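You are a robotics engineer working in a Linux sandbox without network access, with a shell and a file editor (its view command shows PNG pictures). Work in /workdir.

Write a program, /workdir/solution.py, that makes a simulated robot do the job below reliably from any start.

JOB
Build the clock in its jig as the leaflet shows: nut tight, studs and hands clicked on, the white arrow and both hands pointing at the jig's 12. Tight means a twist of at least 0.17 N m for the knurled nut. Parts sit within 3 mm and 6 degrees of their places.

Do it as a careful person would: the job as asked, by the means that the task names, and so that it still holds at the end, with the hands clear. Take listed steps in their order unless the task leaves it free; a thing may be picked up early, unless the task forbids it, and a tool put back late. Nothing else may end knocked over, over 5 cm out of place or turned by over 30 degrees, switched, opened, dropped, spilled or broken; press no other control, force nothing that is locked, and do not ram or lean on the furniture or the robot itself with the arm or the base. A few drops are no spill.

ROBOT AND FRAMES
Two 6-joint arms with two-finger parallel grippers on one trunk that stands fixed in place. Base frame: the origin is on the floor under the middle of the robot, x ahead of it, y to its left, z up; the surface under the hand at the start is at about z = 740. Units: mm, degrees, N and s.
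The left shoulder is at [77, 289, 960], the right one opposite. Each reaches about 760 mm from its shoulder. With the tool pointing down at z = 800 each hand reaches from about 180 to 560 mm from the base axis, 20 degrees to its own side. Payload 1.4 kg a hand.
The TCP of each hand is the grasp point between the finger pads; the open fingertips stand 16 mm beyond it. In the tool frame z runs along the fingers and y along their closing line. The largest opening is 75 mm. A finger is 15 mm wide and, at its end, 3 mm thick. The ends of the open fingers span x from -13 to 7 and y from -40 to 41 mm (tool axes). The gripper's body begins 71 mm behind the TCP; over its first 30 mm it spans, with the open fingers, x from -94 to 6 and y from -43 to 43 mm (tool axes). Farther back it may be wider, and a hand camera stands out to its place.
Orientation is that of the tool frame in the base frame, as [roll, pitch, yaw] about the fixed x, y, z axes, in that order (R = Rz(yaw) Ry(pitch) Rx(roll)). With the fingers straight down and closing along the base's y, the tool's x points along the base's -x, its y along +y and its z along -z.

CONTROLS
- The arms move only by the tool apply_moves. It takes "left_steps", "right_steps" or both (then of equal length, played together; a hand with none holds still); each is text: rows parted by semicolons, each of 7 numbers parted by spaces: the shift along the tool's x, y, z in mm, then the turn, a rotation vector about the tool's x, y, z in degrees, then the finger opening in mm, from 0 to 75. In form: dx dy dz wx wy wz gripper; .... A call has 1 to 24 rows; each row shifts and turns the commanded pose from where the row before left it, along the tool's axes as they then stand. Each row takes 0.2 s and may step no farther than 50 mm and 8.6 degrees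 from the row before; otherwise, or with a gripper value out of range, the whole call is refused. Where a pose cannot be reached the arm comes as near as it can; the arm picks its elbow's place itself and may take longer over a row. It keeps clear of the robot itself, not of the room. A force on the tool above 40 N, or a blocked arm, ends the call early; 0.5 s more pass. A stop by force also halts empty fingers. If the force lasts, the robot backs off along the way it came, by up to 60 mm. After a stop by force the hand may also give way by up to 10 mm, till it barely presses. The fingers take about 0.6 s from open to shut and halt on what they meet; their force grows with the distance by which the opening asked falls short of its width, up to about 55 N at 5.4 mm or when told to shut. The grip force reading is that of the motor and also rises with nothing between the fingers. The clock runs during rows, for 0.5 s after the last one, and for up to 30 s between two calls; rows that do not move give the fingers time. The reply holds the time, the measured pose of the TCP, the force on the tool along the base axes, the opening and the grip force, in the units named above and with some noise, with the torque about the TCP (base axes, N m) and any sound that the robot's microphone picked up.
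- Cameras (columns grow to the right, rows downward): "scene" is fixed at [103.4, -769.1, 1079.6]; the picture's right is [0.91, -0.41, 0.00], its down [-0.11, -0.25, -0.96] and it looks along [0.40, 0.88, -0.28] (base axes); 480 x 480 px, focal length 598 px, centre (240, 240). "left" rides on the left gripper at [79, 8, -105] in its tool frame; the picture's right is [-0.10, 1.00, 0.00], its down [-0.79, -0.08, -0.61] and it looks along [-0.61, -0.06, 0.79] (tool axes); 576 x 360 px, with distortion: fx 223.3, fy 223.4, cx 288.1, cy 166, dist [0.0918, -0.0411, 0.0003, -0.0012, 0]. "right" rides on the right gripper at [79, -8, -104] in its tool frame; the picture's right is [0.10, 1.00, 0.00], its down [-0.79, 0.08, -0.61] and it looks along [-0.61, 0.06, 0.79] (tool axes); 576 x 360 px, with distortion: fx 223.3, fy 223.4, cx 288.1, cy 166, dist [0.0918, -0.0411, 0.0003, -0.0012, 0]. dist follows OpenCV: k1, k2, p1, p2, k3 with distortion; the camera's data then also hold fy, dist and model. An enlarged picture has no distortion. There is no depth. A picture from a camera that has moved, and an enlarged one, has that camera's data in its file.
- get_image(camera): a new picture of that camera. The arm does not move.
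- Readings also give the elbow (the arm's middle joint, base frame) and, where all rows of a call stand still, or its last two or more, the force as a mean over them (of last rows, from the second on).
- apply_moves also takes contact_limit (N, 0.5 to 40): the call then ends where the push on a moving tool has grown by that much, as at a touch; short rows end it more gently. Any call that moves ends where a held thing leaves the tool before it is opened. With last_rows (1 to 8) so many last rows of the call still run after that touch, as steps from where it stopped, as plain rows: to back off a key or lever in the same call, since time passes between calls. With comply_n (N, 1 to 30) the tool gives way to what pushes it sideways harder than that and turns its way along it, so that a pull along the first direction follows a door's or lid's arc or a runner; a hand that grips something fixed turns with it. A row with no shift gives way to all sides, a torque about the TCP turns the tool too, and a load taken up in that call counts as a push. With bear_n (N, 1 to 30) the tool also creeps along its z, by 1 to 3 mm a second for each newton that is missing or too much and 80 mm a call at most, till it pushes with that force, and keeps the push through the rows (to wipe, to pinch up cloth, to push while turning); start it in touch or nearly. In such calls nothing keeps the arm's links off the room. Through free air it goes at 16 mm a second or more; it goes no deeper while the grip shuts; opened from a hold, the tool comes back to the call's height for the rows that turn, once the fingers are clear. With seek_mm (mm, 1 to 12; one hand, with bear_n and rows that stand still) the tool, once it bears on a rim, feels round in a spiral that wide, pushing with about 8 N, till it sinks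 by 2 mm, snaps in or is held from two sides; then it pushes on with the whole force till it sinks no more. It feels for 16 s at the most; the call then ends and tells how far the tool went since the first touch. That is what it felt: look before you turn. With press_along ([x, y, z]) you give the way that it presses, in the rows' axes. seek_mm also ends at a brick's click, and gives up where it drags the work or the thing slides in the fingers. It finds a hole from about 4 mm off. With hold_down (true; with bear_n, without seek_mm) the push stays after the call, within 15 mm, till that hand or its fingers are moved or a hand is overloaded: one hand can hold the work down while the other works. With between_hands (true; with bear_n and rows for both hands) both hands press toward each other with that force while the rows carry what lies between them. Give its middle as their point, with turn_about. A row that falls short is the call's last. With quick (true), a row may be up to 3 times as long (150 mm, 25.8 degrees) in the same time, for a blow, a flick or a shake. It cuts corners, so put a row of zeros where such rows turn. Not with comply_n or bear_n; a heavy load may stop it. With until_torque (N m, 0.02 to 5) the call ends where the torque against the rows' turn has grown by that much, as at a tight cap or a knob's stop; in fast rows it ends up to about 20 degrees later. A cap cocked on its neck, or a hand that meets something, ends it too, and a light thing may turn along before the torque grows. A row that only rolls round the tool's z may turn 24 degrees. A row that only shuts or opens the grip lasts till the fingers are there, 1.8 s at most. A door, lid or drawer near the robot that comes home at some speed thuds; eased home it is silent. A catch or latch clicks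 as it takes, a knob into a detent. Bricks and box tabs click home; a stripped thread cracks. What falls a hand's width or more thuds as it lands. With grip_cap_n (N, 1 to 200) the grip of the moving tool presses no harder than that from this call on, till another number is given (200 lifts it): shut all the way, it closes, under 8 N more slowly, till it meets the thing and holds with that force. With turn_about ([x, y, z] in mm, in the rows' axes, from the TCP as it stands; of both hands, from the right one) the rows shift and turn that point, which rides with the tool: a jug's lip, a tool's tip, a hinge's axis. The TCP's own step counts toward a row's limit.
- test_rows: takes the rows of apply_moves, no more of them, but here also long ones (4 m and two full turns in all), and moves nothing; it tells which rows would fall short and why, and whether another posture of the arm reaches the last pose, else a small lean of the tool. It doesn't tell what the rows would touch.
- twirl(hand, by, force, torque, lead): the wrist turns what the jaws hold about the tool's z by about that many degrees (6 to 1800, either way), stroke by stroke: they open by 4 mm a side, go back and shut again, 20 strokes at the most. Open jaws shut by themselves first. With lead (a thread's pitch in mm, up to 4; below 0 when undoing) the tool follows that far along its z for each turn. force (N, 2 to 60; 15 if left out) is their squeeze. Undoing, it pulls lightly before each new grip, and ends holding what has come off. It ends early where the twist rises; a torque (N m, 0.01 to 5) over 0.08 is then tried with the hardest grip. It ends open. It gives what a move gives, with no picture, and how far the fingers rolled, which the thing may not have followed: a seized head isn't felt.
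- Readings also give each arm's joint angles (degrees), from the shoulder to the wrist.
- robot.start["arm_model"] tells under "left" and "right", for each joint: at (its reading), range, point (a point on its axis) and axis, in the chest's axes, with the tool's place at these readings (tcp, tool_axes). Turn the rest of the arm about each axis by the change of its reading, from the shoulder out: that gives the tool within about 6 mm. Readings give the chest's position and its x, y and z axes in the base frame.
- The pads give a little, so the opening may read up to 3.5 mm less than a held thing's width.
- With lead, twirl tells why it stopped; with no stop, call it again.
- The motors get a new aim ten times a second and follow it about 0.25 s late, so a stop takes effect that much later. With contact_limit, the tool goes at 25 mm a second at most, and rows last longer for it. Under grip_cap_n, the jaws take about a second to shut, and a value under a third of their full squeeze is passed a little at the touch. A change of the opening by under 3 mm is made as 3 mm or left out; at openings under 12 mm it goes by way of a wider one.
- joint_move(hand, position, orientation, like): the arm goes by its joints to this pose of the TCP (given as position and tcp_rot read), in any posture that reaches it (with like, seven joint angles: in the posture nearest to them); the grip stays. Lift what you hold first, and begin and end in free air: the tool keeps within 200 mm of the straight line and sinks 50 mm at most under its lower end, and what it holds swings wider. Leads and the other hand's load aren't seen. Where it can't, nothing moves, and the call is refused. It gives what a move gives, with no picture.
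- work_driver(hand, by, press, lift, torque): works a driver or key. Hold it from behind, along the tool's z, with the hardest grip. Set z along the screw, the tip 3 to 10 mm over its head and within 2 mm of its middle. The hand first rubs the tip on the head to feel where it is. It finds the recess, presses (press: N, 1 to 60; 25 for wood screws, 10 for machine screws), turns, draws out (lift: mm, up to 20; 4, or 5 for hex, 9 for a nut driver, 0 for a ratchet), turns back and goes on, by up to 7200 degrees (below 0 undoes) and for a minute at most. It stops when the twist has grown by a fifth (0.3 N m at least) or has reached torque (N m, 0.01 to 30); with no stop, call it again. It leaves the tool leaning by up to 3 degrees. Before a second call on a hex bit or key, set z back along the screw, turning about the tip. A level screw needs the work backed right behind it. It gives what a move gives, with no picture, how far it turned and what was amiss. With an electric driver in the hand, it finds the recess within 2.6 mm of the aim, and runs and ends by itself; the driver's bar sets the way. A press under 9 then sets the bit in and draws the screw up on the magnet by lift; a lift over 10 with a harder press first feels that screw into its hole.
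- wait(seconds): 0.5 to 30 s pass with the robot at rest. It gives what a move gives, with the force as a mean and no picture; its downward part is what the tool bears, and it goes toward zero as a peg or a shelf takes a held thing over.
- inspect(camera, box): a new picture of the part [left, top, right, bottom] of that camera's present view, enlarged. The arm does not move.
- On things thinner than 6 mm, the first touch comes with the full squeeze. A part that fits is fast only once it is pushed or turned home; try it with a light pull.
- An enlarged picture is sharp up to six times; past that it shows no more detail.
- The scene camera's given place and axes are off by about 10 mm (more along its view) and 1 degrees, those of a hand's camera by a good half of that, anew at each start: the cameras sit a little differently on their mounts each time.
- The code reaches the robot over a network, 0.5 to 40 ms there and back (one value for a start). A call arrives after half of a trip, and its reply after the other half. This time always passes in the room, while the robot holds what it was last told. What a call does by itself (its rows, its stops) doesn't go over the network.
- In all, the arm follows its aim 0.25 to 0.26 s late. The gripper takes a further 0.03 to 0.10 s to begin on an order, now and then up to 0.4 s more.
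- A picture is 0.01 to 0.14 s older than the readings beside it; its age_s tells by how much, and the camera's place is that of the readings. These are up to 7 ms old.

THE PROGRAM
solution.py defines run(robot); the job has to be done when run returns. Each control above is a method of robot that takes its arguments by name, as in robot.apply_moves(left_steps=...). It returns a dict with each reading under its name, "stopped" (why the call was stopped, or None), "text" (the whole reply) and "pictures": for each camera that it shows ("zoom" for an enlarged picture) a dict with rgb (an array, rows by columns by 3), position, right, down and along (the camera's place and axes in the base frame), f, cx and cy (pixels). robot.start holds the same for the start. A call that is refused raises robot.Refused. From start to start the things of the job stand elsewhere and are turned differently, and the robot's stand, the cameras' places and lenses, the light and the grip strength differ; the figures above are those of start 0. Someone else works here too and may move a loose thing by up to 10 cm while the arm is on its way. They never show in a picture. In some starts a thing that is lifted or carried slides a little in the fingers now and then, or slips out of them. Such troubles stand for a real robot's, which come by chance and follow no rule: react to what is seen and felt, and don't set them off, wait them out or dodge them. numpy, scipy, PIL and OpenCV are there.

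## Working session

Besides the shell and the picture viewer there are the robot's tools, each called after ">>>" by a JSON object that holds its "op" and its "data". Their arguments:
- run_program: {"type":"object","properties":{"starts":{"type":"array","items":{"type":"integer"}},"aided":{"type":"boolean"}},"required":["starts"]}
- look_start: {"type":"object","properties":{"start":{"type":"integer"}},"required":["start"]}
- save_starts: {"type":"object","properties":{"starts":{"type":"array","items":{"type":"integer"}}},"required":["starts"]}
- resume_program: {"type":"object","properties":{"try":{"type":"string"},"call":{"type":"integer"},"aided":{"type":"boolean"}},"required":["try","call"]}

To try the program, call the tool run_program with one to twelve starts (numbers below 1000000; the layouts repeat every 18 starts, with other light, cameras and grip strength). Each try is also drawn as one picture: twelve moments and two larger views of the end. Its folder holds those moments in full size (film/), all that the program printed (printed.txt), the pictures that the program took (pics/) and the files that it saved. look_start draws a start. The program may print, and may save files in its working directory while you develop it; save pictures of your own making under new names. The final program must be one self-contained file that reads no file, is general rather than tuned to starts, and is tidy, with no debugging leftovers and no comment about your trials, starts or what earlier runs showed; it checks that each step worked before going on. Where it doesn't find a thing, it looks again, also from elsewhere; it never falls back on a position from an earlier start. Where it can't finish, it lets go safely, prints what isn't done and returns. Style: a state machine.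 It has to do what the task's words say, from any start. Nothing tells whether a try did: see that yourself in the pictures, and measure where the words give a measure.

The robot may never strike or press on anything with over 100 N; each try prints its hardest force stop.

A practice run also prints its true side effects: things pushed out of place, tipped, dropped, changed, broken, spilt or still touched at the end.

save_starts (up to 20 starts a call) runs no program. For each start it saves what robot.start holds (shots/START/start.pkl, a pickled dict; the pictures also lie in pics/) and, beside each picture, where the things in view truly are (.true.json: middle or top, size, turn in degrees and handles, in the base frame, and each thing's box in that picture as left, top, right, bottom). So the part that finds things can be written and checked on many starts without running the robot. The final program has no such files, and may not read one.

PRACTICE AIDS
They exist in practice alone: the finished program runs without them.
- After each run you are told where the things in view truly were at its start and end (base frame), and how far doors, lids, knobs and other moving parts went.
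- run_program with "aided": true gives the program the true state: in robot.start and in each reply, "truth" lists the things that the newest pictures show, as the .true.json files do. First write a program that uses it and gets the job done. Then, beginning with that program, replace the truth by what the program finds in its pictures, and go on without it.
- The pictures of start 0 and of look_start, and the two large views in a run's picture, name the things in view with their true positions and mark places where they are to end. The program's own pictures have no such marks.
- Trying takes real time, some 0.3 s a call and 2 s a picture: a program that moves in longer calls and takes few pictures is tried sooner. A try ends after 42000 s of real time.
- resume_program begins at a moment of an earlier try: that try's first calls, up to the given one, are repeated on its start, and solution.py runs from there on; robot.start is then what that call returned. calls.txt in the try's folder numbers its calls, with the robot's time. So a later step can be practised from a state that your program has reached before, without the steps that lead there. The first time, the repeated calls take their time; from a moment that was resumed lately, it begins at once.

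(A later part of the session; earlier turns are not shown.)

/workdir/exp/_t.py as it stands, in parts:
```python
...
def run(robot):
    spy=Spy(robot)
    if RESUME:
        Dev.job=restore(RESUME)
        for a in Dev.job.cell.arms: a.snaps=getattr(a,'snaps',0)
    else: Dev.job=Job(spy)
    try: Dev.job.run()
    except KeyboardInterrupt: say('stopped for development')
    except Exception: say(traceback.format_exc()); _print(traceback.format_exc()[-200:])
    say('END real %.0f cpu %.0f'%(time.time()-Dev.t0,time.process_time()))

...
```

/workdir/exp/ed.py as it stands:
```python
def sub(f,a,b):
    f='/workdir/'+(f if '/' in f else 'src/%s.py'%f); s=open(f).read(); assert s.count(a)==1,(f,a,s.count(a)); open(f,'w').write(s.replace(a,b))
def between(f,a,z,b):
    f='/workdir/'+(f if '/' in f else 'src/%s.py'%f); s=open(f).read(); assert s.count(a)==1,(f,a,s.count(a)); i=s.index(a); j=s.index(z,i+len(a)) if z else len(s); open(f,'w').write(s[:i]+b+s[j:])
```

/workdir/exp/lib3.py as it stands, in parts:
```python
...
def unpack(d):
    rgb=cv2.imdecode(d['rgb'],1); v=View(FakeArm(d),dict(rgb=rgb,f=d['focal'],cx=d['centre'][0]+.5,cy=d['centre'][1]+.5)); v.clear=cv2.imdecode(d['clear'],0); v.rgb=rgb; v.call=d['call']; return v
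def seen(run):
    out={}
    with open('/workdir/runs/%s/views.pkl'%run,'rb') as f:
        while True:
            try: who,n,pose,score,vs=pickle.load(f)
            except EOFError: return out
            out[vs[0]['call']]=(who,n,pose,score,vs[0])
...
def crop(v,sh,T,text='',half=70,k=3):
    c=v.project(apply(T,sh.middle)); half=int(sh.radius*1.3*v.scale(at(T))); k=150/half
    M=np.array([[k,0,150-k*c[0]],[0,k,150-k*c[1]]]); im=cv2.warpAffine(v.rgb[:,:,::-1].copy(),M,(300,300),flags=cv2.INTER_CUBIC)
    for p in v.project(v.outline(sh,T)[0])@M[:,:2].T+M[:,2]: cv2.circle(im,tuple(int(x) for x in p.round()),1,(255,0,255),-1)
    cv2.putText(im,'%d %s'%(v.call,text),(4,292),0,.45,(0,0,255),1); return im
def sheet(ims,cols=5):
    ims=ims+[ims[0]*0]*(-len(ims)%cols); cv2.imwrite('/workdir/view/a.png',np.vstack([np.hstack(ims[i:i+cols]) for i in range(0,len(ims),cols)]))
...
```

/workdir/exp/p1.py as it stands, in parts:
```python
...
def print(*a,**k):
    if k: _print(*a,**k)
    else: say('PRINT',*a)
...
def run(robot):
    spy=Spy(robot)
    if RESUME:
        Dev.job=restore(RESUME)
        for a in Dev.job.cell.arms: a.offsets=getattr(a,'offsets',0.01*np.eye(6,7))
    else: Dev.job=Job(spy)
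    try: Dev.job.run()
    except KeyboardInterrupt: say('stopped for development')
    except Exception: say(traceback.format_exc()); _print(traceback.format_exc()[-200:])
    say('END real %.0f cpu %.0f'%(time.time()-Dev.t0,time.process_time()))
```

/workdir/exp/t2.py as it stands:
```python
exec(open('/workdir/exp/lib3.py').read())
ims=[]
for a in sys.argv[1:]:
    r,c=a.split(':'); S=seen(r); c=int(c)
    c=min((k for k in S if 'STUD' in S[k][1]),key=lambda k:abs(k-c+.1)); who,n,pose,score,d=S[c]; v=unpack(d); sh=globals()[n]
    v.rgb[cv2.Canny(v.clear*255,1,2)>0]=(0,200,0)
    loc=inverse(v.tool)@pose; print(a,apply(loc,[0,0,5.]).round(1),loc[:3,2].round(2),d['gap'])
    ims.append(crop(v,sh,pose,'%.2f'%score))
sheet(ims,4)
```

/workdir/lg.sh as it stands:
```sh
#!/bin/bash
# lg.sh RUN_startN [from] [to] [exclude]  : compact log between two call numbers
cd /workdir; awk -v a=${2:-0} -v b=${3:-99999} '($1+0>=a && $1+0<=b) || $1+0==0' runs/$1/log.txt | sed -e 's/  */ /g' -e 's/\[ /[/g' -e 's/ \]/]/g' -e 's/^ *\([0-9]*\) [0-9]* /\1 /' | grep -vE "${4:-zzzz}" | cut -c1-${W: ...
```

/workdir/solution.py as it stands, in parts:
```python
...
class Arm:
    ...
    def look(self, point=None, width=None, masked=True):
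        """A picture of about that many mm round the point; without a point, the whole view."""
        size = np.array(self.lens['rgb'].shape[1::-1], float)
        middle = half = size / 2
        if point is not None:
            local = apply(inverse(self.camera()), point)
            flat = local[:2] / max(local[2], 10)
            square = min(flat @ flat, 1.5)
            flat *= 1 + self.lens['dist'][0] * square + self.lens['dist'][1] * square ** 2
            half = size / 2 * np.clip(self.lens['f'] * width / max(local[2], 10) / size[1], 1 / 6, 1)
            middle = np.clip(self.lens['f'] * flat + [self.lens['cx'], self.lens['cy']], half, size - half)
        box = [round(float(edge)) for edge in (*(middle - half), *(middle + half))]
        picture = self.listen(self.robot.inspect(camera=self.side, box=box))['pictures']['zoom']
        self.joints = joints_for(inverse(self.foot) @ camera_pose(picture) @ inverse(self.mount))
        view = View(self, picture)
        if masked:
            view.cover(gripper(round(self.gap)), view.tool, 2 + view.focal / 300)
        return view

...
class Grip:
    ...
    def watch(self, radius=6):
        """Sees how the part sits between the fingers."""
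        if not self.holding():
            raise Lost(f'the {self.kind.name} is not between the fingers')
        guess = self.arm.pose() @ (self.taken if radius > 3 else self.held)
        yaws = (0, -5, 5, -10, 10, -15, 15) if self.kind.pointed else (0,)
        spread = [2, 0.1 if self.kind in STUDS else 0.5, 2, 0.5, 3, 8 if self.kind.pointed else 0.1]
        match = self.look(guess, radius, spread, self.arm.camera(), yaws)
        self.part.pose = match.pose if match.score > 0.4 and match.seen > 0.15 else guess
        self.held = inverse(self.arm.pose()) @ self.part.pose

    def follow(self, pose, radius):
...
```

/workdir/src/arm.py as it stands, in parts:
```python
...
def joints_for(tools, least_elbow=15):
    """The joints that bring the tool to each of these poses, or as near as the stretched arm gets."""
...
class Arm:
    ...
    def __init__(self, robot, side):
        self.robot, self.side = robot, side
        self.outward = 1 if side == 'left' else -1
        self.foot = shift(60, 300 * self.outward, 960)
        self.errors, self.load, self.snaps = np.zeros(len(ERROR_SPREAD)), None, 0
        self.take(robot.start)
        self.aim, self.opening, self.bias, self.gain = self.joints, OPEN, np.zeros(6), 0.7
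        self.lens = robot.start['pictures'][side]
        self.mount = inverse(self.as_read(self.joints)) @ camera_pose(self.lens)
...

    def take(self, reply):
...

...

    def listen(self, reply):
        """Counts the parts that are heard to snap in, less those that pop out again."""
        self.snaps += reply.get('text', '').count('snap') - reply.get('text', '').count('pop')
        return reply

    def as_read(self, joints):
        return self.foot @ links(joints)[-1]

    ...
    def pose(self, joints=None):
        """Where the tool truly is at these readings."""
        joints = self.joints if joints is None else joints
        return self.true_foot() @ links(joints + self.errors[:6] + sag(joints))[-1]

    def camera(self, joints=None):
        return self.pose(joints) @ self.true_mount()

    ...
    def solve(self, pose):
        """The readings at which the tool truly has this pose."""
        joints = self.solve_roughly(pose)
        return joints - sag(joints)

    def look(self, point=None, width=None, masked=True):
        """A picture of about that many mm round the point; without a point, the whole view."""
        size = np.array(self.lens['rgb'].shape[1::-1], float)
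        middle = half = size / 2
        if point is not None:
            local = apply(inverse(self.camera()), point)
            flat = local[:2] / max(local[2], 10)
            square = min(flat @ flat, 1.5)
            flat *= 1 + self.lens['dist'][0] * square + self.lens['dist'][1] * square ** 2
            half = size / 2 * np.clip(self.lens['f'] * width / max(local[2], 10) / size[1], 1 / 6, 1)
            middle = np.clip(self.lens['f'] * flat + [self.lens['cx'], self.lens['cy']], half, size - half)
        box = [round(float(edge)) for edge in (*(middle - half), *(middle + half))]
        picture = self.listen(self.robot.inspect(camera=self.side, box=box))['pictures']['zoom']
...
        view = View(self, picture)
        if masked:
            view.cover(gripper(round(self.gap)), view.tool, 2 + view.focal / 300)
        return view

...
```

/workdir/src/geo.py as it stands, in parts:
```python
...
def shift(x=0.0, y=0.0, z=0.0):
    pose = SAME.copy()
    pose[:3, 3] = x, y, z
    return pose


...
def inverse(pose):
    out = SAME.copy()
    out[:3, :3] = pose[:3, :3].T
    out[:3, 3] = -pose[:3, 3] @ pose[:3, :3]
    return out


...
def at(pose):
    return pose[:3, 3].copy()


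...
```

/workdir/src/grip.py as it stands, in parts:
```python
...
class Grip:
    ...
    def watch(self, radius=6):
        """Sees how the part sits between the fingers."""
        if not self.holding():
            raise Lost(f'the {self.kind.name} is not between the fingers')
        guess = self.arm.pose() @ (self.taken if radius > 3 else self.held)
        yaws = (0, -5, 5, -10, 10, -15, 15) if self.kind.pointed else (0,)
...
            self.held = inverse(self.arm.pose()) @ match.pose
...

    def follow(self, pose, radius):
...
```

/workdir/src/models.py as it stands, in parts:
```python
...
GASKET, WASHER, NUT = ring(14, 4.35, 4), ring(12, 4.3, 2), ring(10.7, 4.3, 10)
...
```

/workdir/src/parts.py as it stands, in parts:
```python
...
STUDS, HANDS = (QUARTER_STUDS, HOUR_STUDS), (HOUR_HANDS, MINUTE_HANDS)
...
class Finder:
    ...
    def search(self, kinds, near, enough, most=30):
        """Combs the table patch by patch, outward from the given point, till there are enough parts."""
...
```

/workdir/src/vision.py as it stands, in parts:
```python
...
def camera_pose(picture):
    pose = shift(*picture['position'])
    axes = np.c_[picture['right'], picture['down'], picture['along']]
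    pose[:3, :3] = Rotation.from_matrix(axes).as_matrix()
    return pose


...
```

View /workdir/view/a.png

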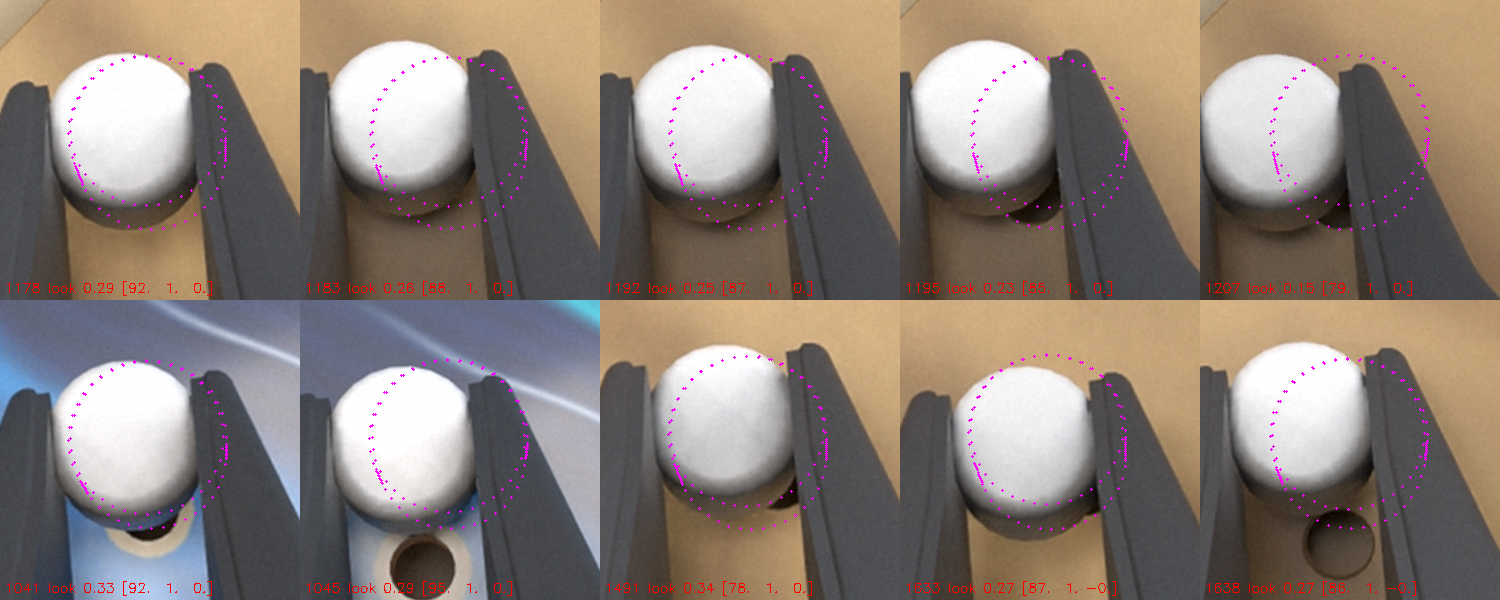

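```bash
cd /workdir && cat > exp/e1.py <<'E'
exec(open('/workdir/exp/ed.py').read())
sub('arm',"""        self.mount = inverse(self.as_read(self.joints)) @ camera_pose(self.lens)
""","""        self.mount = inverse(self.as_read(self.joints)) @ camera_pose(self.lens)
        self.offsets = 0.01 * np.eye(6, 7)
""")
sub('arm',"""    def listen(self, reply):""",'''    def heed(self, picture):
        """Takes the pose from a picture, less its steady offset against the readings (by least squares)."""
        tool = camera_pose(picture) @ inverse(self.mount)
        terms = np.c_[tool[:3, :3], np.eye(3)]
        self.offsets += terms.T @ np.c_[terms, at(self.as_read(self.joints)) - at(tool)]
        offset = terms @ np.linalg.solve(self.offsets[:, :6], self.offsets[:, 6])
        self.joints = joints_for(inverse(self.foot) @ shift(*offset) @ tool)

    def listen(self, reply):''')
sub('arm',"""        self.joints = joints_for(inverse(self.foot) @ camera_pose(picture) @ inverse(self.mount))
""","""        self.heed(picture)
""")
sub('grip',"""        spread = [2, 0.1 if self.kind in STUDS else 0.5, 2, 0.5, 3, 8 if self.kind.pointed else 0.1]
        match = self.look(guess, radius, spread, self.arm.camera(), yaws)
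        self.part.pose = match.pose if match.score > 0.4 and match.seen > 0.15 else guess
        self.held = inverse(self.arm.pose()) @ self.part.pose
""","""        match = self.look(guess, radius, [2, 0.4, 2, 0.5, 3, 8 if self.kind.pointed else 0.1], self.arm.camera(), yaws)
        if match.score > 0.4 and match.seen > 0.15:
            self.held = inverse(self.arm.pose()) @ match.pose
        self.part.pose = self.arm.pose() @ self.held
""")
sub('exp/p1.py',"a.snaps=getattr(a,'snaps',0)","a.offsets=getattr(a,'offsets',0.01*np.eye(6,7))")
E
python3 exp/e1.py; ./lg.sh 057_start13 316 385 "see refit|opening" | tail -n +2 | cut -c1-150; ./lg.sh 057_start9 625 700 "see refit|opening|reach" | tail -n +2 | cut -c1-150
```

```text
316 see misfit MOVEMENT 0.51/0.97 [425.2 182.7 760.7] yaw -94.0 lean 0.5
316 MISFIT movement [0.06 -0.09 -1.53 0.04 0.06 -0.04]
316 == checkpoint STATE GASKET real 359 cpu 56
316 == checkpoint install gasket real 359 cpu 56
316 plan gasket [306. -263.3 756.9] y-0 l0 l@[306. -263. 757.] h-50 t35 > l@[425. 183. 778.] h-14 t35 movement
319 recognise gasket True 0.68/0.53/1.00 [307.7 -264.1 756.4] y1 l0.1
319 plan gasket [307.7 -264.1 756.4] y1 l0 l@[308. -264. 756.] h-49 t35 > l@[425. 183. 778.] h-14 t35 movement
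319 LEG gasket l0 l@[308. -264. 756.] h-49 t35 > l@[425. 183. 778.] h-14 t35 movement
323 reach l [0.6 1.3 -0.6] F [0.5 0.3 -0.4] gap 40.9
324 see look GASKET 0.77/1.00 [309.6 -264.1 756.3] yaw 1.1 lean 0.3
327 reach l [-0.1 -0.8 0.9] F [-0.6 0.3 1.] gap 40.9
328 see look GASKET 0.71/0.93 [310.3 -264.1 756.5] yaw 1.1 lean 0.3
333 reach l [-1.5 -0.1 -1.4] F [-0.5 -0.1 0.3] gap 23.4
334 see look GASKET 0.65/0.65 [423.6 182.6 828.5] yaw 36.0 lean 0.3
334 held vs plan [1.1 -0.1 1.8] [-0.1 0.1 0.]
336 reach l [-0.1 -0.1 0.1] F [0.2 0.2 0.2] gap 23.4
337 LOWER -1.1 l [-1.7 1.1 31.9] F [-1.4 0.6 -0.4] gap 25.7
338 settle work_in [0 0 0] l [-0.2 0.3 0.4] F [-1.2 0.5 0.1] gap 25.7
339 settle work_in [0 0 0] l [3.2 -0.2 6.2] F [-3. 0.9 3.5] gap 25.7
340 stir l [-0.4 -0.4 -3.] F [2. -0.8 -0.8] gap 25.7
341 settle work_in [0 0 0] l [0.7 0.2 0.4] F [-0.2 -1.1 1.] gap 25.7
341 WORKED gasket 0.0 l [0.7 0.2 12.7] F [-0.2 -1.1 1.] gap 25.7
346 see misfit GASKET 0.37/0.90 [427.4 182.6 777.] yaw -93.7 lean 0.5
346 MISFIT gasket None
347 reach l [-0.3 0.3 -0.5] F [-1.1 0.9 -0.5] gap 40.9
351 plan gasket [427.5 183.2 789.6] y36 l0 l@[428. 183. 790.] h-14 t10 > l@[427. 183. 778.] h-14 t10 movement
354 recognise gasket False 0.38/0.20/0.97 [421.3 185.8 789.1] y144 l15.0
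357 recognise gasket False 0.35/0.24/0.89 [436.5 183.3 762.8] y180 l15.0
625 stir l [3.2 -0.2 -1.3] F [2.1 0.3 1.2] gap 23.7
625 WORKED gasket 38.6 l [3.2 -0.2 38.7] F [2.1 0.3 1.2] gap 23.7
628 see look GASKET 0.34/0.81 [580. 246.4 824.8] yaw 33.6 lean 0.2
628 held vs plan [4.8 -0.2 3.7] [-0. 0.1 -0.]
632 LOWER 3.5 l [-0.1 -0.3 36.5] F [-1.2 0.6 1.2] gap 23.7
633 settle work_in [0 0 0] l [4.8 0.4 5.1] F [1.5 -0.7 0.3] gap 23.4
634 settle work_in [0 0 0] l [5.5 0.5 4.1] F [0.9 0.6 0.] gap 23.1
635 settle work_in [0 0 0] l [4.8 0.2 4.4] F [1.2 0.5 0.4] gap 23.1
636 settle work_in [0 0 0] l [5.2 -0.1 4.9] F [0.9 -0.5 0.8] gap 23.1
637 settle work_in [0 0 0] l [5.7 -1.5 5.2] F [0.9 0.1 0.2] gap 23.1
638 settle work_in [0 0 0] l [6.1 0.4 5.] F [0.5 0. 0.] gap 23.1
639 settle work_in [0 0 0] l [6.4 -1.3 6.2] F [1.4 0.4 0.4] gap 23.1
640 stir l [-0.1 3.6 -3.5] F [1.9 -0.5 0.4] gap 22.4
640 WORKED gasket 0.0 l [-0.1 3.6 12.2] F [1.9 -0.5 0.4] gap 22.4
645 see misfit GASKET 0.18/0.65 [580.2 243.9 776.5] yaw 33.1 lean 1.4
645 MISFIT gasket None
651 plan gasket [580.9 250.6 788.1] y34 l0 l@[581. 251. 788.] h-6 t15 > l@[580. 244. 778.] h-7 t15 movement
654 recognise gasket False 0.24/0.08/0.95 [570.2 236. 788.1] y34 l0.4
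657 recognise gasket False 0.23/0.08/0.87 [587.7 234.3 788.] y34 l0.4
```

```bash
cd /workdir && grep -c heed src/arm.py; grep -h "see misfit GASKET" runs/055_*/log.txt runs/057_*/log.txt | awk '{printf "%s ",$6}'; cat > exp/u6.py <<'E'
exec(open('/workdir/exp/lib3.py').read())
ims=[]
for run,calls in (('057_start13',(346,354,357)),('057_start9',(628,645,654,657)),('057_start16',(448,)),('057_start12',(364,)),('057_start15',(386,))):
    S=seen(run)
    for c in calls:
        c=min((k for k in S if S[k][1]=='GASKET'),key=lambda k:abs(k-c)); who,n,pose,score,d=S[c]; v=unpack(d)
        r=GASKET.radius; GASKET.radius=22; ims.append(crop(v,GASKET,pose,'%s %.2f'%(who,score))); GASKET.radius=r
sheet(ims,5)
E
python3 exp/u6.py
```

```text
2
0.58/0.90 0.52/0.90 0.61/0.90 0.71/0.90 0.66/0.90 0.62/0.90 0.57/0.90 0.63/0.90 0.51/0.91 0.53/0.90 0.66/0.90 0.55/0.90 0.37/0.90 0.59/0.90 0.41/0.91 0.44/0.90 0.55/0.90 0.18/0.65 
```

View /workdir/view/a.png

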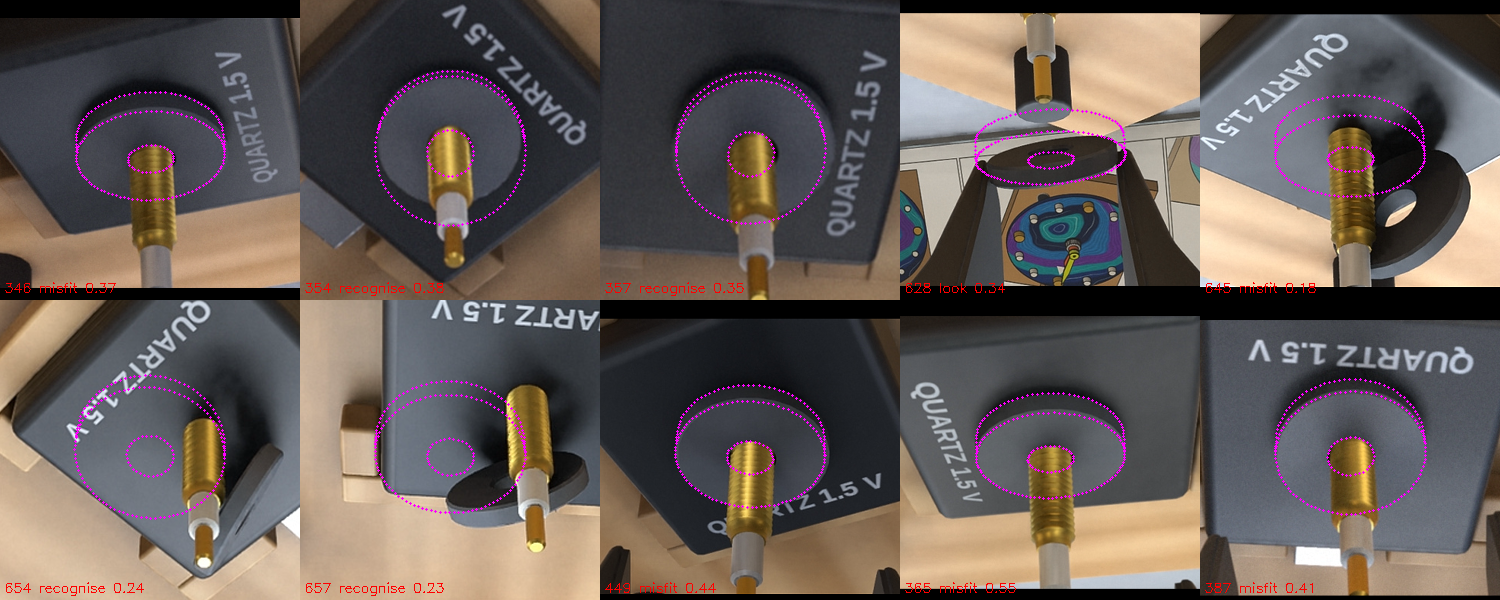

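```bash
cd /workdir && ./lg.sh 057_start9 604 625 "see refit|opening|reach" | tail -n +2 | cut -c1-120; echo; ./lg.sh 057_start12 766 800 "see refit|opening|reach" | tail -n +2 | cut -c1-120;  echo; ./lg.sh 057_start14 800 895 "see refit|opening|reach|settle|plan" | tail -n +2 | cut -c1-120
```

```text
604 recognise gasket True 0.73/0.66/1.00 [458.4 -164.3 756.7] y-1 l0.2
604 plan gasket [458.4 -164.3 756.7] y-1 l0 l@[458. -164. 757.] h-41 t35 > l@[577. 246. 778.] h-7 t35 movement
604 LEG gasket l0 l@[458. -164. 757.] h-41 t35 > l@[577. 246. 778.] h-7 t35 movement
609 see look GASKET 0.81/1.00 [458.9 -165.4 756.3] yaw -0.7 lean 0.5
613 see look GASKET 0.80/0.93 [459.5 -164.9 756.] yaw -0.7 lean 0.4
619 see look GASKET 0.61/0.73 [575. 245.1 824.4] yaw 33.2 lean 1.2
619 held vs plan [2.5 -0.3 3.6] [-0. 0.5 0.]
623 LOWER 7.9 l [3. 0.3 41.] F [-1.9 -0.8 5.6] gap 23.7
624 settle work_in [0 0 0] l [6.9 -0.2 7.6] F [1.8 0.1 2.2] gap 23.7
625 stir l [3.2 -0.2 -1.3] F [2.1 0.3 1.2] gap 23.7
625 WORKED gasket 38.6 l [3.2 -0.2 38.7] F [2.1 0.3 1.2] gap 23.7

766 recognise quarter stud True 0.80/0.75/1.00 [278.3 -17. 745.] y-1 l0.1
766 plan quarter stud [278.3 -17. 745.] y-1 l0 l@[278. -17. 745.] h-51 t10 > l@[488. 95. 788.] h-21 t10 face
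766 LEG quarter stud l0 l@[278. -17. 745.] h-51 t10 > l@[488. 95. 788.] h-21 t10 face
771 see look QUARTER_STUD 0.77/1.00 [278.9 -16.9 745.2] yaw -0.9 lean 0.0
775 see look QUARTER_STUD 0.78/1.00 [279.5 -16.4 745.3] yaw -0.9 lean 0.0
781 see look QUARTER_STUD 0.83/0.58 [485. 96.6 803.8] yaw 29.5 lean 1.4
781 held vs plan [2.6 0.2 -0.5] [-0.2 1.1 0.]
785 LOWER 6.7 l [-0. 0.2 5.1] F [-1.6 1.1 4.2] gap 14.3
786 see look QUARTER_STUD 0.82/0.59 [487.2 95.5 796.4] yaw 29.7 lean 0.3
786 held vs plan [3.6 0.3 -2.3] [-0.5 1.2 -0.]
787 SEEN [-0.4 -0.7 8.] 
788 stir l [0.2 -2.7 0.1] F [-2.2 0.6 0.3] gap 14.3
789 see look QUARTER_STUD 0.88/0.58 [487.3 92.8 797.5] yaw 29.6 lean 0.1
789 held vs plan [3.8 0.3 -2.8] [-0.6 1.5 -0.1]
790 SEEN [2.8 0.1 8.4] 
790 FELT quarter stud False
793 see look QUARTER_STUD 0.88/0.57 [487.5 93.8 805.1] yaw 29.4 lean 0.5
793 held vs plan [2.2 0.1 -0.2] [-0.2 1.4 -0.]
796 LOWER 6.5 l [0.2 0.3 4.9] F [0.4 -0.3 4.6] gap 14.3
797 see look QUARTER_STUD 0.82/0.57 [486.6 95.7 796.3] yaw 29.4 lean 0.4
797 held vs plan [3.4 0.3 -2.2] [-0.5 1.2 0.]
798 SEEN [-0.3 -1.4 7.8] 
799 stir l [-0.6 -1.4 0.1] F [1.4 -0.8 2.5] gap 14.3
800 see look QUARTER_STUD 0.87/0.58 [486.1 94.2 797.2] yaw 29.5 lean 0.2
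800 held vs plan [3.4 0.3 -2.4] [-0.5 1.6 -0.1]

808 see misfit QUARTER_STUD 0.30/1.00 [505. 260.4 790.4] yaw -92.7 lean 0.2
808 MISFIT quarter stud None
811 recognise quarter stud True 0.73/0.64/1.00 [504.7 259.9 788.9] y138 l0.0
811 LEG quarter stud l0 l@[505. 260. 789.] h-2 t10 > l@[505. 260. 788.] h-3 t10 face
816 see look QUARTER_STUD 0.75/1.00 [504.9 260.9 789.4] yaw 138.1 lean 0.1
818 see look QUARTER_STUD 0.79/1.00 [505.8 261.6 790.1] yaw 138.2 lean 0.1
824 see look QUARTER_STUD 0.79/0.48 [503.6 260.6 805.5] yaw 137.5 lean 0.8
827 LOWER 2.5 l [-2.2 0.4 1.] F [-4.4 0.1 2.3] gap 14.7
828 see look QUARTER_STUD 0.77/0.48 [501.5 267.9 792.1] yaw 137.1 lean 1.0
829 SEEN [0.7 -3.4 3.1] 
830 TOUCH [0.1 1.3 -2.]
832 see look QUARTER_STUD 0.84/0.48 [505.3 259.9 807.2] yaw 137.2 lean 0.5
835 LOWER 4.1 l [-0.9 0.3 2.6] F [1.6 0.3 3.1] gap 14.7
836 see look QUARTER_STUD 0.76/0.52 [505.7 261.5 789.5] yaw 137.1 lean 0.8
837 SEEN [-0.5 -0.5 2.5] 
837 FELT quarter stud True
848 see misfit QUARTER_STUD 0.51/1.00 [505.3 261.7 790.1] yaw -92.4 lean 0.2
848 MISFIT quarter stud [-0.14 0.01 -0.11 0. -0.01 0.18]
867 see misfit QUARTER_STUD 0.29/1.00 [504.8 261.4 790.5] yaw -92.7 lean 0.4
867 MISFIT quarter stud None
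870 recognise quarter stud True 0.74/0.65/1.00 [504.5 260. 788.8] y162 l0.0
870 LEG quarter stud l0 l@[504. 260. 789.] h2 t10 > l@[505. 261. 788.] h-3 t10 face
875 see look QUARTER_STUD 0.77/1.00 [505. 261.2 789.3] yaw 161.8 lean 0.1
877 see look QUARTER_STUD 0.79/1.00 [505.2 261.4 789.9] yaw 161.7 lean 0.0
883 see look QUARTER_STUD 0.83/0.48 [503.6 262.4 806.] yaw 157.3 lean 0.8
887 LOWER 1.6 l [-2.3 0.1 0.1] F [1.6 -0.4 1.6] gap 14.4
888 see look QUARTER_STUD 0.78/0.48 [502.2 267.1 790.8] yaw 157.6 lean 1.0
889 SEEN [0.6 -2.8 1.9] 
890 TOUCH [0.2 2.2 -3.2]
892 see look QUARTER_STUD 0.72/0.48 [504.3 262.2 808.4] yaw 157.5 lean 0.4
895 LOWER 4.8 l [-0.5 -0.7 3.2] F [-3.5 0.2 1.] gap 14.7
```

```bash
cd /workdir && ./lg.sh 057_start14 760 1060 "see |opening|reach|plan|LOWER|stir|SEEN|FELT.*False" | tail -n +2 | cut -c1-100 | awk '!/settle/ || NR%3==0'; python3 exp/t2.py 057_start14:808 057_start14:811 057_start14:848 057_start14:867 057_start14:888 057_start12:775 057_start12:781 057_start12:789 057_start12:824 057_start9:619
```

```text
762 recognise quarter stud True 0.67/0.57/1.00 [411.5 -7.1 757.2] y122 l0.0
762 LEG quarter stud l0 l@[412. -7. 757.] h-38 t10 > l@[504. 260. 788.] h-3 t10 face
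781 FELT quarter stud True
784 settle press [0 0 -15] l [-2.6 0.4 0.5] F [-1.4 0.5 13.8] gap 14.4
792 MISFIT quarter stud [-0.18 0.02 1.54 -0. -0.01 0.46]
798 settle press [0 0 -15] l [-0.3 1.4 -0.3] F [-1.3 -0.2 14.4] gap 14.4
801 settle press [0 0 -27] l [-1.1 1.4 -8.5] F [0.4 -0.5 22.4] gap 14.7
808 MISFIT quarter stud None
811 recognise quarter stud True 0.73/0.64/1.00 [504.7 259.9 788.9] y138 l0.0
811 LEG quarter stud l0 l@[505. 260. 789.] h-2 t10 > l@[505. 260. 788.] h-3 t10 face
830 TOUCH [0.1 1.3 -2.]
837 FELT quarter stud True
840 settle press [0 0 -15] l [-2.2 -0.2 -0.6] F [-1.9 -0.1 14.4] gap 14.7
848 MISFIT quarter stud [-0.14 0.01 -0.11 0. -0.01 0.18]
857 settle press [0 0 -15] l [-0.5 1.6 -1.3] F [-1.6 -0.5 13.9] gap 14.4
860 settle press [0 0 -27] l [-1.2 0.6 -6.] F [-0.8 -0.6 24.1] gap 14.4
867 MISFIT quarter stud None
870 recognise quarter stud True 0.74/0.65/1.00 [504.5 260. 788.8] y162 l0.0
870 LEG quarter stud l0 l@[504. 260. 789.] h2 t10 > l@[505. 261. 788.] h-3 t10 face
890 TOUCH [0.2 2.2 -3.2]
994 PRINT Trying again: the quarter stud does not find its place on the face.
1007 recognise quarter stud True 0.72/0.64/1.00 [503.3 257.3 791.8] y138 l0.0
1007 LEG quarter stud l0 l@[503. 257. 792.] h48 t10 > l@[505. 261. 788.] h47 t10 face
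1027 TOUCH [-0.9 0.9 -2.]
057_start14:808 [ 3.6 -1.7 37.8] [-0.16  0.01 -0.99] 29.7
057_start14:811 [-7.3  1.9 83.8] [-0.16  0.01 -0.99] 74.7
057_start14:848 [ 2.7 -1.7 38.3] [-0.17  0.01 -0.99] 29.7
057_start14:867 [ 4.7 -1.8 40. ] [-0.16  0.01 -0.99] 29.7
057_start14:888 [ 3.3 -0.2 12. ] [-0.19 -0.   -0.98] 14.4
057_start12:775 [ 3.   1.9 17. ] [-0.17 -0.   -0.98] 29.9
057_start12:781 [ 4.9  0.2 14.3] [-0.19 -0.   -0.98] 14.3
057_start12:789 [ 6.1  0.3 12. ] [-0.2  -0.01 -0.98] 14.3
057_start12:824 [ 3.9  0.  14.7] [-0.21 -0.   -0.98] 14.3
057_start9:619 [-195.9 -109.5  206.5] [-0.05 -1.    0.03] 74.9
```

View /workdir/view/a.png

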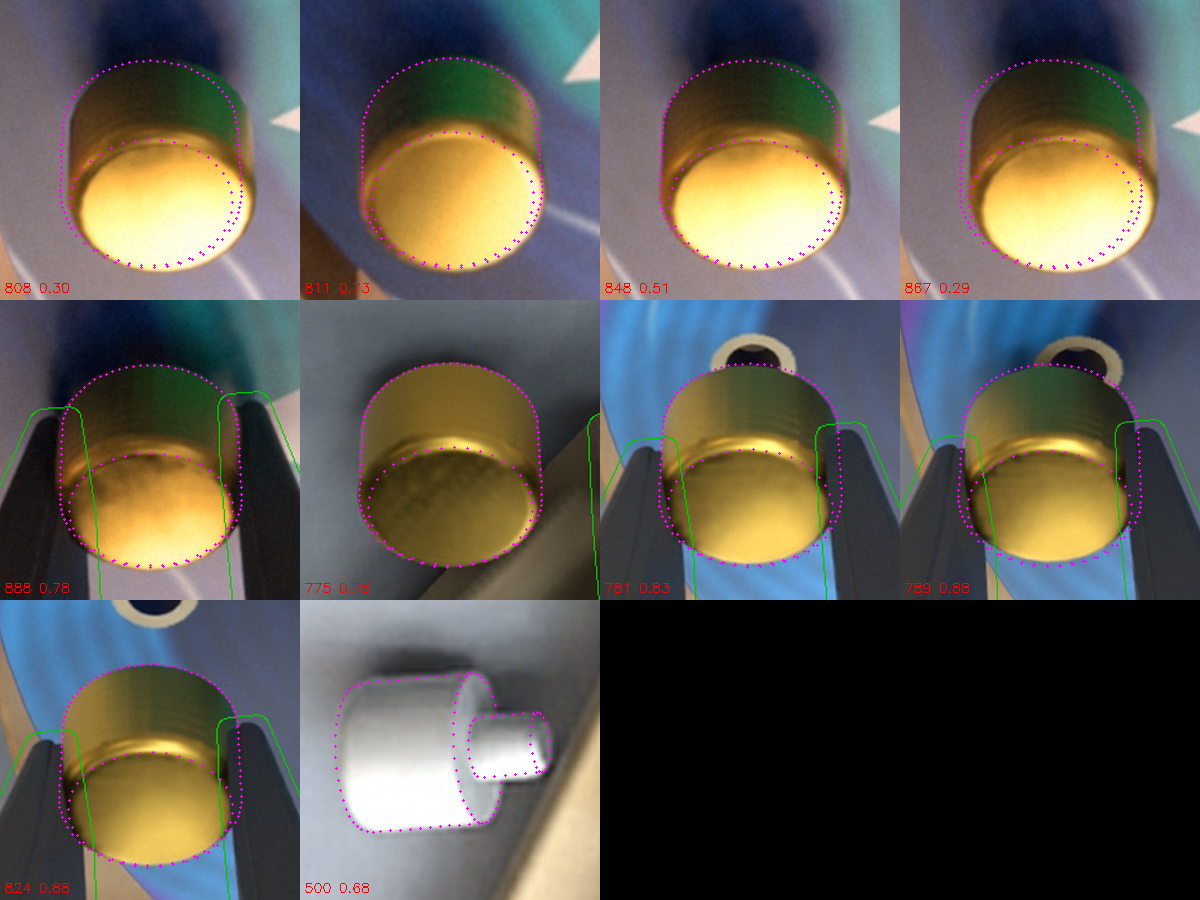

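```bash
cd /workdir && ./lg.sh 057_start14 776 803 "see |plan" | tail -n +2 | cut -c1-100; ./lg.sh 057_start14 1028 1193 "see |opening|reach|plan|LOWER|stir|SEEN|FELT.*False|press .0 0 -(7|11|15|19)" | tail -n +2 | cut -c1-100; python3 - <<'E'
import re,glob
for d in sorted(glob.glob('/workdir/runs/05[57]_*')):
    L=open(d+'/log.txt').read().split('\n'); out=[]; k=''
    for i,l in enumerate(L):
        if ' LEG ' in l: k=l.split()[3][0]+l.split()[4][0]
        if 'heard' in l and ('snap' in l or 'pop' in l):
            m=re.search(r'press \[ *0 +0 +-(\d+)',L[i+1]); out.append(k+(m[1] if m else '?')+('' if l.split('heard: ')[1].strip()=='snap' else '('+l.split('heard: ')[1].strip()+')'))
    print(d[-7:],' '.join(out))
E
```

```text
778 reach l [-0.2 0.1 1.7] F [0.7 -0.4 0.1] gap 14.4
779 LOWER 4.6 l [-2.3 0.3 3.1] F [-0.9 -0.2 3.6] gap 14.4
781 SEEN [-0.2 -1.2 2.9] 
781 FELT quarter stud True
782 settle press [0 0 -7] l [-2.3 0.4 2.2] F [-0.1 -0.4 9.4] gap 14.4
783 settle press [0 0 -11] l [-2.7 0.5 1.4] F [-0.5 -0.6 10.9] gap 14.4
784 settle press [0 0 -15] l [-2.6 0.4 0.5] F [-1.4 0.5 13.8] gap 14.4
785 settle press [0 0 -19] l [-3. 0.8 -0.6] F [-2.1 0. 17.6] gap 14.4
786 settle press [0 0 -23] l [-3.2 0.3 -2.4] F [-0.7 0.8 20.3] gap 14.4
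789 opening 30 l [500.8 261.1 812.9] F [-0.94 0.16 -0.17] gap 30.6
792 MISFIT quarter stud [-0.18 0.02 1.54 -0. -0.01 0.46]
794 reach l [-0.2 0.7 1.2] F [-0.1 -0.8 -0.8] gap 30.6
795 opening 0 l [505.1 261.9 813.5] F [-0.89 0. -0.02] gap 14.7
796 settle press [0 0 -7] l [-0.1 0.5 1.2] F [0.9 -0.2 8.5] gap 14.7
797 settle press [0 0 -11] l [-0.2 0.3 0.8] F [1.5 0.4 9.9] gap 14.4
798 settle press [0 0 -15] l [-0.3 1.4 -0.3] F [-1.3 -0.2 14.4] gap 14.4
799 settle press [0 0 -19] l [-0.5 1.6 -1.7] F [-1.1 0.9 15.] gap 14.4
800 settle press [0 0 -23] l [-0.9 0.6 -6.2] F [0.7 0.5 18.7] gap 14.7
801 settle press [0 0 -27] l [-1.1 1.4 -8.5] F [0.4 -0.5 22.4] gap 14.7
802 settle press [0 0 -31] l [-3.6 1.8 -10.5] F [-0.9 -1. 25.2] gap 14.7
1062 FELT quarter stud True
1067 settle press [0 0 -23] l [-2.5 1.2 -4.9] F [2.8 -1.1 21.1] gap 14.7
1073 MISFIT quarter stud [-0.06 -0.06 1.87 0. -0. 0.74]
1083 >> apply_moves heard: snap
1089 MISFIT quarter stud [0.09 0.09 0.61 -0.01 0. 0.69]
1089 == checkpoint install quarter stud real 2088 cpu 97
1093 recognise quarter stud True 0.74/0.66/1.00 [309.4 -61.7 750.] y180 l179.9
1093 LEG quarter stud l180 l@[309. -62. 750.] h-50 t45 > l@[365. 435. 748.] h60 t-30 
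1117 recognise quarter stud True 0.71/0.56/1.00 [368.8 434.4 747.9] y59 l90.0
1117 LEG quarter stud l90 l@[369. 434. 748.] h59 t45 > l@[372. 77. 757.] h-112 t-35 tray
1138 TOUCH [0.1 -0.1 3.]
1161 FELT quarter stud True
1167 recognise quarter stud True 0.64/0.52/1.00 [373. 85.1 756.6] y1 l0.0
1167 LEG quarter stud l0 l@[373. 85. 757.] h-29 t20 > l@[593. 340. 788.] h8 t20 face
1186 FELT quarter stud True
1187 >> apply_moves heard: snap
1193 MISFIT quarter stud [0.01 -0.18 -0.07 0.01 0.01 0.49]
1193 == checkpoint STATE HOUR_STUDS real 2249 cpu 106
1193 == checkpoint install hour stud real 2249 cpu 106
_start0 qs19 qs19 qs15 qs11 hs19 hs15 hs15 hs15 hs15 hs15 hs15
_start1 qs15 qs15 qs15 qs15 hs19 hs15 hs15 hs19 hs15 hs15 hs15
_start2 qs15 qs15 qs15 qs15 hs15 hs15 hs11 hs27 hs15 hs11 hs? hs15
_start3 qs15 qs15 qs15 qs15 hs15 hs15 hs15 hs11 hs15 hs15
_start4 qs11 qs15 qs15 qs15 hs15 hs? hs11 hs15 hs31 hs?(pop) hs11 hs19 hs15
_start5 qs15 qs15 qs15 qs19 hs15 hs15 hs15 hs15 hs11 hs15 hs15
_start6 qs15 qs15 qs15 qs15 hs11 hs19 hs15 hs15 hs15 hs15 hs11
_start7 qs15 qs15 qs15 qs11 hs15 hs11 hs19 hs15 hs15 hs11 hs15
_start8 qs15 qs15 qs15 qs11 hs15 hs19 hs19 hs19 hs19 hs15
start10 qs11 qs15 qs15 qs11 hs15 hs11 hs15 hs15 hs15 hs15 hs15
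start11 qs15 qs19 qs11 qs11 hs? hs19 hs15 hs15 hs19 hs15 hs19 hs15 hh7 mh?
start12 qs15 qs15 qs15 qs15 hs15 hs15 hs15 hs15 hs15 hs15 hs15 hs11 hh7 mh11
start13 
start14 qs19 qs15 qs19 qs7 hs15 hs15 hs15 hs19 hs15 hs15 hs15 hs15 hh7 mh15
start15 qs7 qs15 qs19 qs15 hs15 hs19 hs15 hs15 hs15 hs19 hs19
start16 qs15 qs15 qs15 qs15 hs7 hs15 hs15 hs15 hs15 hs15 hs15 hs15
start17 qs15 qs11 qs19 qs15 hs19 hs15 hs15 hs19 hs15 hs15 hs15 hs15 hh7 mh?
_start9 
```

```bash
cd /workdir && cat > exp/u7.py <<'E'
import re,glob,sys
def nums(s): return [float(x) for x in re.findall(r'-?\d+\.?\d*',s)]
for kind in sys.argv[2:]:
  print('##',kind)
  for d in sorted(glob.glob('/workdir/runs/%s_*'%sys.argv[1])):
    out=[]; on=False; sc=0
    for l in open(d+'/log.txt'):
        if ' LEG ' in l:
            on=('LEG '+kind) in l and l.split()[-1] in('movement','face','jig')
            if on: out.append('@%s %s'%(l.split()[0],l.split()[-2]))
        elif on:
            if 'see look' in l: sc=l.split()[5][1:4]
            if 'held vs' in l: n=nums(l.split('plan')[1]); out.append('%s(%.0f,%.0f,r%.0f)'%(sc,n[0],n[2],n[4])); held=True
            if ' LOWER ' in l:
                n=nums(l.split('LOWER')[1])
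                if n[3]<100: out.append('L%.0f'%n[3])
            if ' stir ' in l: out.append('s')
            if 'WORKED' in l: out.append('W%.0f'%nums(l.split('WORKED')[1])[0])
            if 'MISFIT' in l: n=nums(l.split('MISFIT')[1]); out.append('M%.0f'%n[2] if n else 'M-')
            if 'PRINT' in l: out.append('LEFT' if 'left the' in l else 'MOVED' if 'moved' in l else 'MISSED' if 'missed' in l else 'X')
            if 'checkpoint' in l: on=False
    print(d.split('start')[1],' '.join(out))
E
python3 exp/u7.py '05[57]' gasket washer nut
```

```text
## gasket
0 @381 t10 .52(1,2,r1) L32 W0 M2
1 @355 t20 .56(-1,-0,r0) L32 W0 M-1
2 @293 t25 .68(1,3,r-0) L35 W0 M1
3 @315 t35 .63(-0,0,r0) L40 s W0 M-0
4 @280 t30 .60(3,-2,r1) L40 s W0 M0
5 @384 t25 .63(2,2,r-0) L32 W0 M-0
6 @384 t35 .70(3,-2,r1) L40 W0 M-2
7 @409 t15 .51(1,1,r1) L30 W0 M1
8 @311 t20 .60(1,3,r0) L32 W0 M-1
10 @354 t15 .54(1,4,r0) L32 W0 M-1
11 @325 t25 .56(-3,1,r0) L31 W0 M0
12 @338 t35 .63(0,2,r1) L32 s W0 M0
13 @319 t35 .65(1,2,r0) L32 s W0 M- X
14 @396 t25 .64(-3,1,r-0) L33 W0 M-1
15 @361 t10 .54(-2,0,r1) L31 W0 M-2
16 @422 t25 .55(-2,1,r1) L40 s W0 M-1
17 @368 t10 .35(1,1,r-0) L30 W0 M1
9 @604 t35 .61(2,4,r0) L41 s W39 .34(5,4,r0) L36 s W0 M- X
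## washer
0 @516 t10 .86(-1,-0,r3) L30 s s s W0 M- @555 t10 .86(1,2,r2) L25 W0 M1
1 @445 t5 .82(-1,1,r1) L23 W0 M-0
2 @420 t25 LEFT @435 t25 .87(1,3,r0) L20 W0 M-1
3 @453 t35 .86(1,2,r-2) LEFT @478 t10 .81(2,1,r2) L24 W0 M0
4 @442 t10 .84(-1,2,r1) L21 W0 M-1
5 @501 t25 .89(2,1,r0) L20 W0 M-1
6 @491 t30 MISSED @523 t25 .87(2,1,r1) L22 W0 M-1
7 @520 t35 .92(2,3,r0) L20 W0 M-1
8 @655 t10 .82(-2,0,r1) L22 W0 M-1
10 @475 t35 LEFT @506 t30 .90(1,3,r-0) L24 W0 M-1
11 @460 t10 .77(6,1,r2) L22 W0 M-2
12 @445 t30 LEFT @474 t10 .77(2,3,r1) L22 W0 M- @508 t10 .74(-1,2,r1) L24 W0 M1
13 
14 @502 t25 .90(2,2,r-0) L22 W0 M-0
15 @471 t10 MOVED @485 t-10 LEFT @517 t-20 .86(-3,3,r0) L23 W0 M1
16 @547 t25 .81(-1,1,r1) L22 W0 M- @582 t10 .79(2,2,r2) L23 W0 M-1
17 @454 t35 .90(6,-1,r1) L22 W0 M-0
9 
## nut
0 @610 t10 .82(1,-0,r1) L15 W0 M0
1 @494 t25 .82(2,-1,r1) L14 W0 M-0
2 @492 t30 .88(1,-0,r0) L14 W0 M0
3 @531 t10 .84(1,-1,r0) L16 W0 M-1
4 @469 t30 .84(2,2,r0) L13 W0 M-1
5 @553 t25 .88(-1,-1,r-0) L20 s W0 M1
6 @552 t35 .93(-1,-1,r0) L14 W0 M-0
7 @574 t15 MOVED @604 t15 .83(-0,0,r0) L12 W0 M-1
8 @683 t25 .84(1,-0,r0) L12 W0 M-0
10 @564 t15 .82(2,1,r0) L15 W0 M-1
11 @489 t25 .81(-1,-0,r0) L15 s W0 M-0
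12 @537 t30 .85(-1,-0,r-0) L13 W0 M-0
13 
14 @533 t30 .89(1,-1,r0) L14 W0 M-0
15 @555 t15 LEFT @573 t10 .68(2,2,r1) L22 W0 M-0
16 @1016 t25 .78(-1,0,r0) L15 W0 M- M0
17 @508 t15 .87(-1,-1,r-0) L18 W0 M0
9 
```

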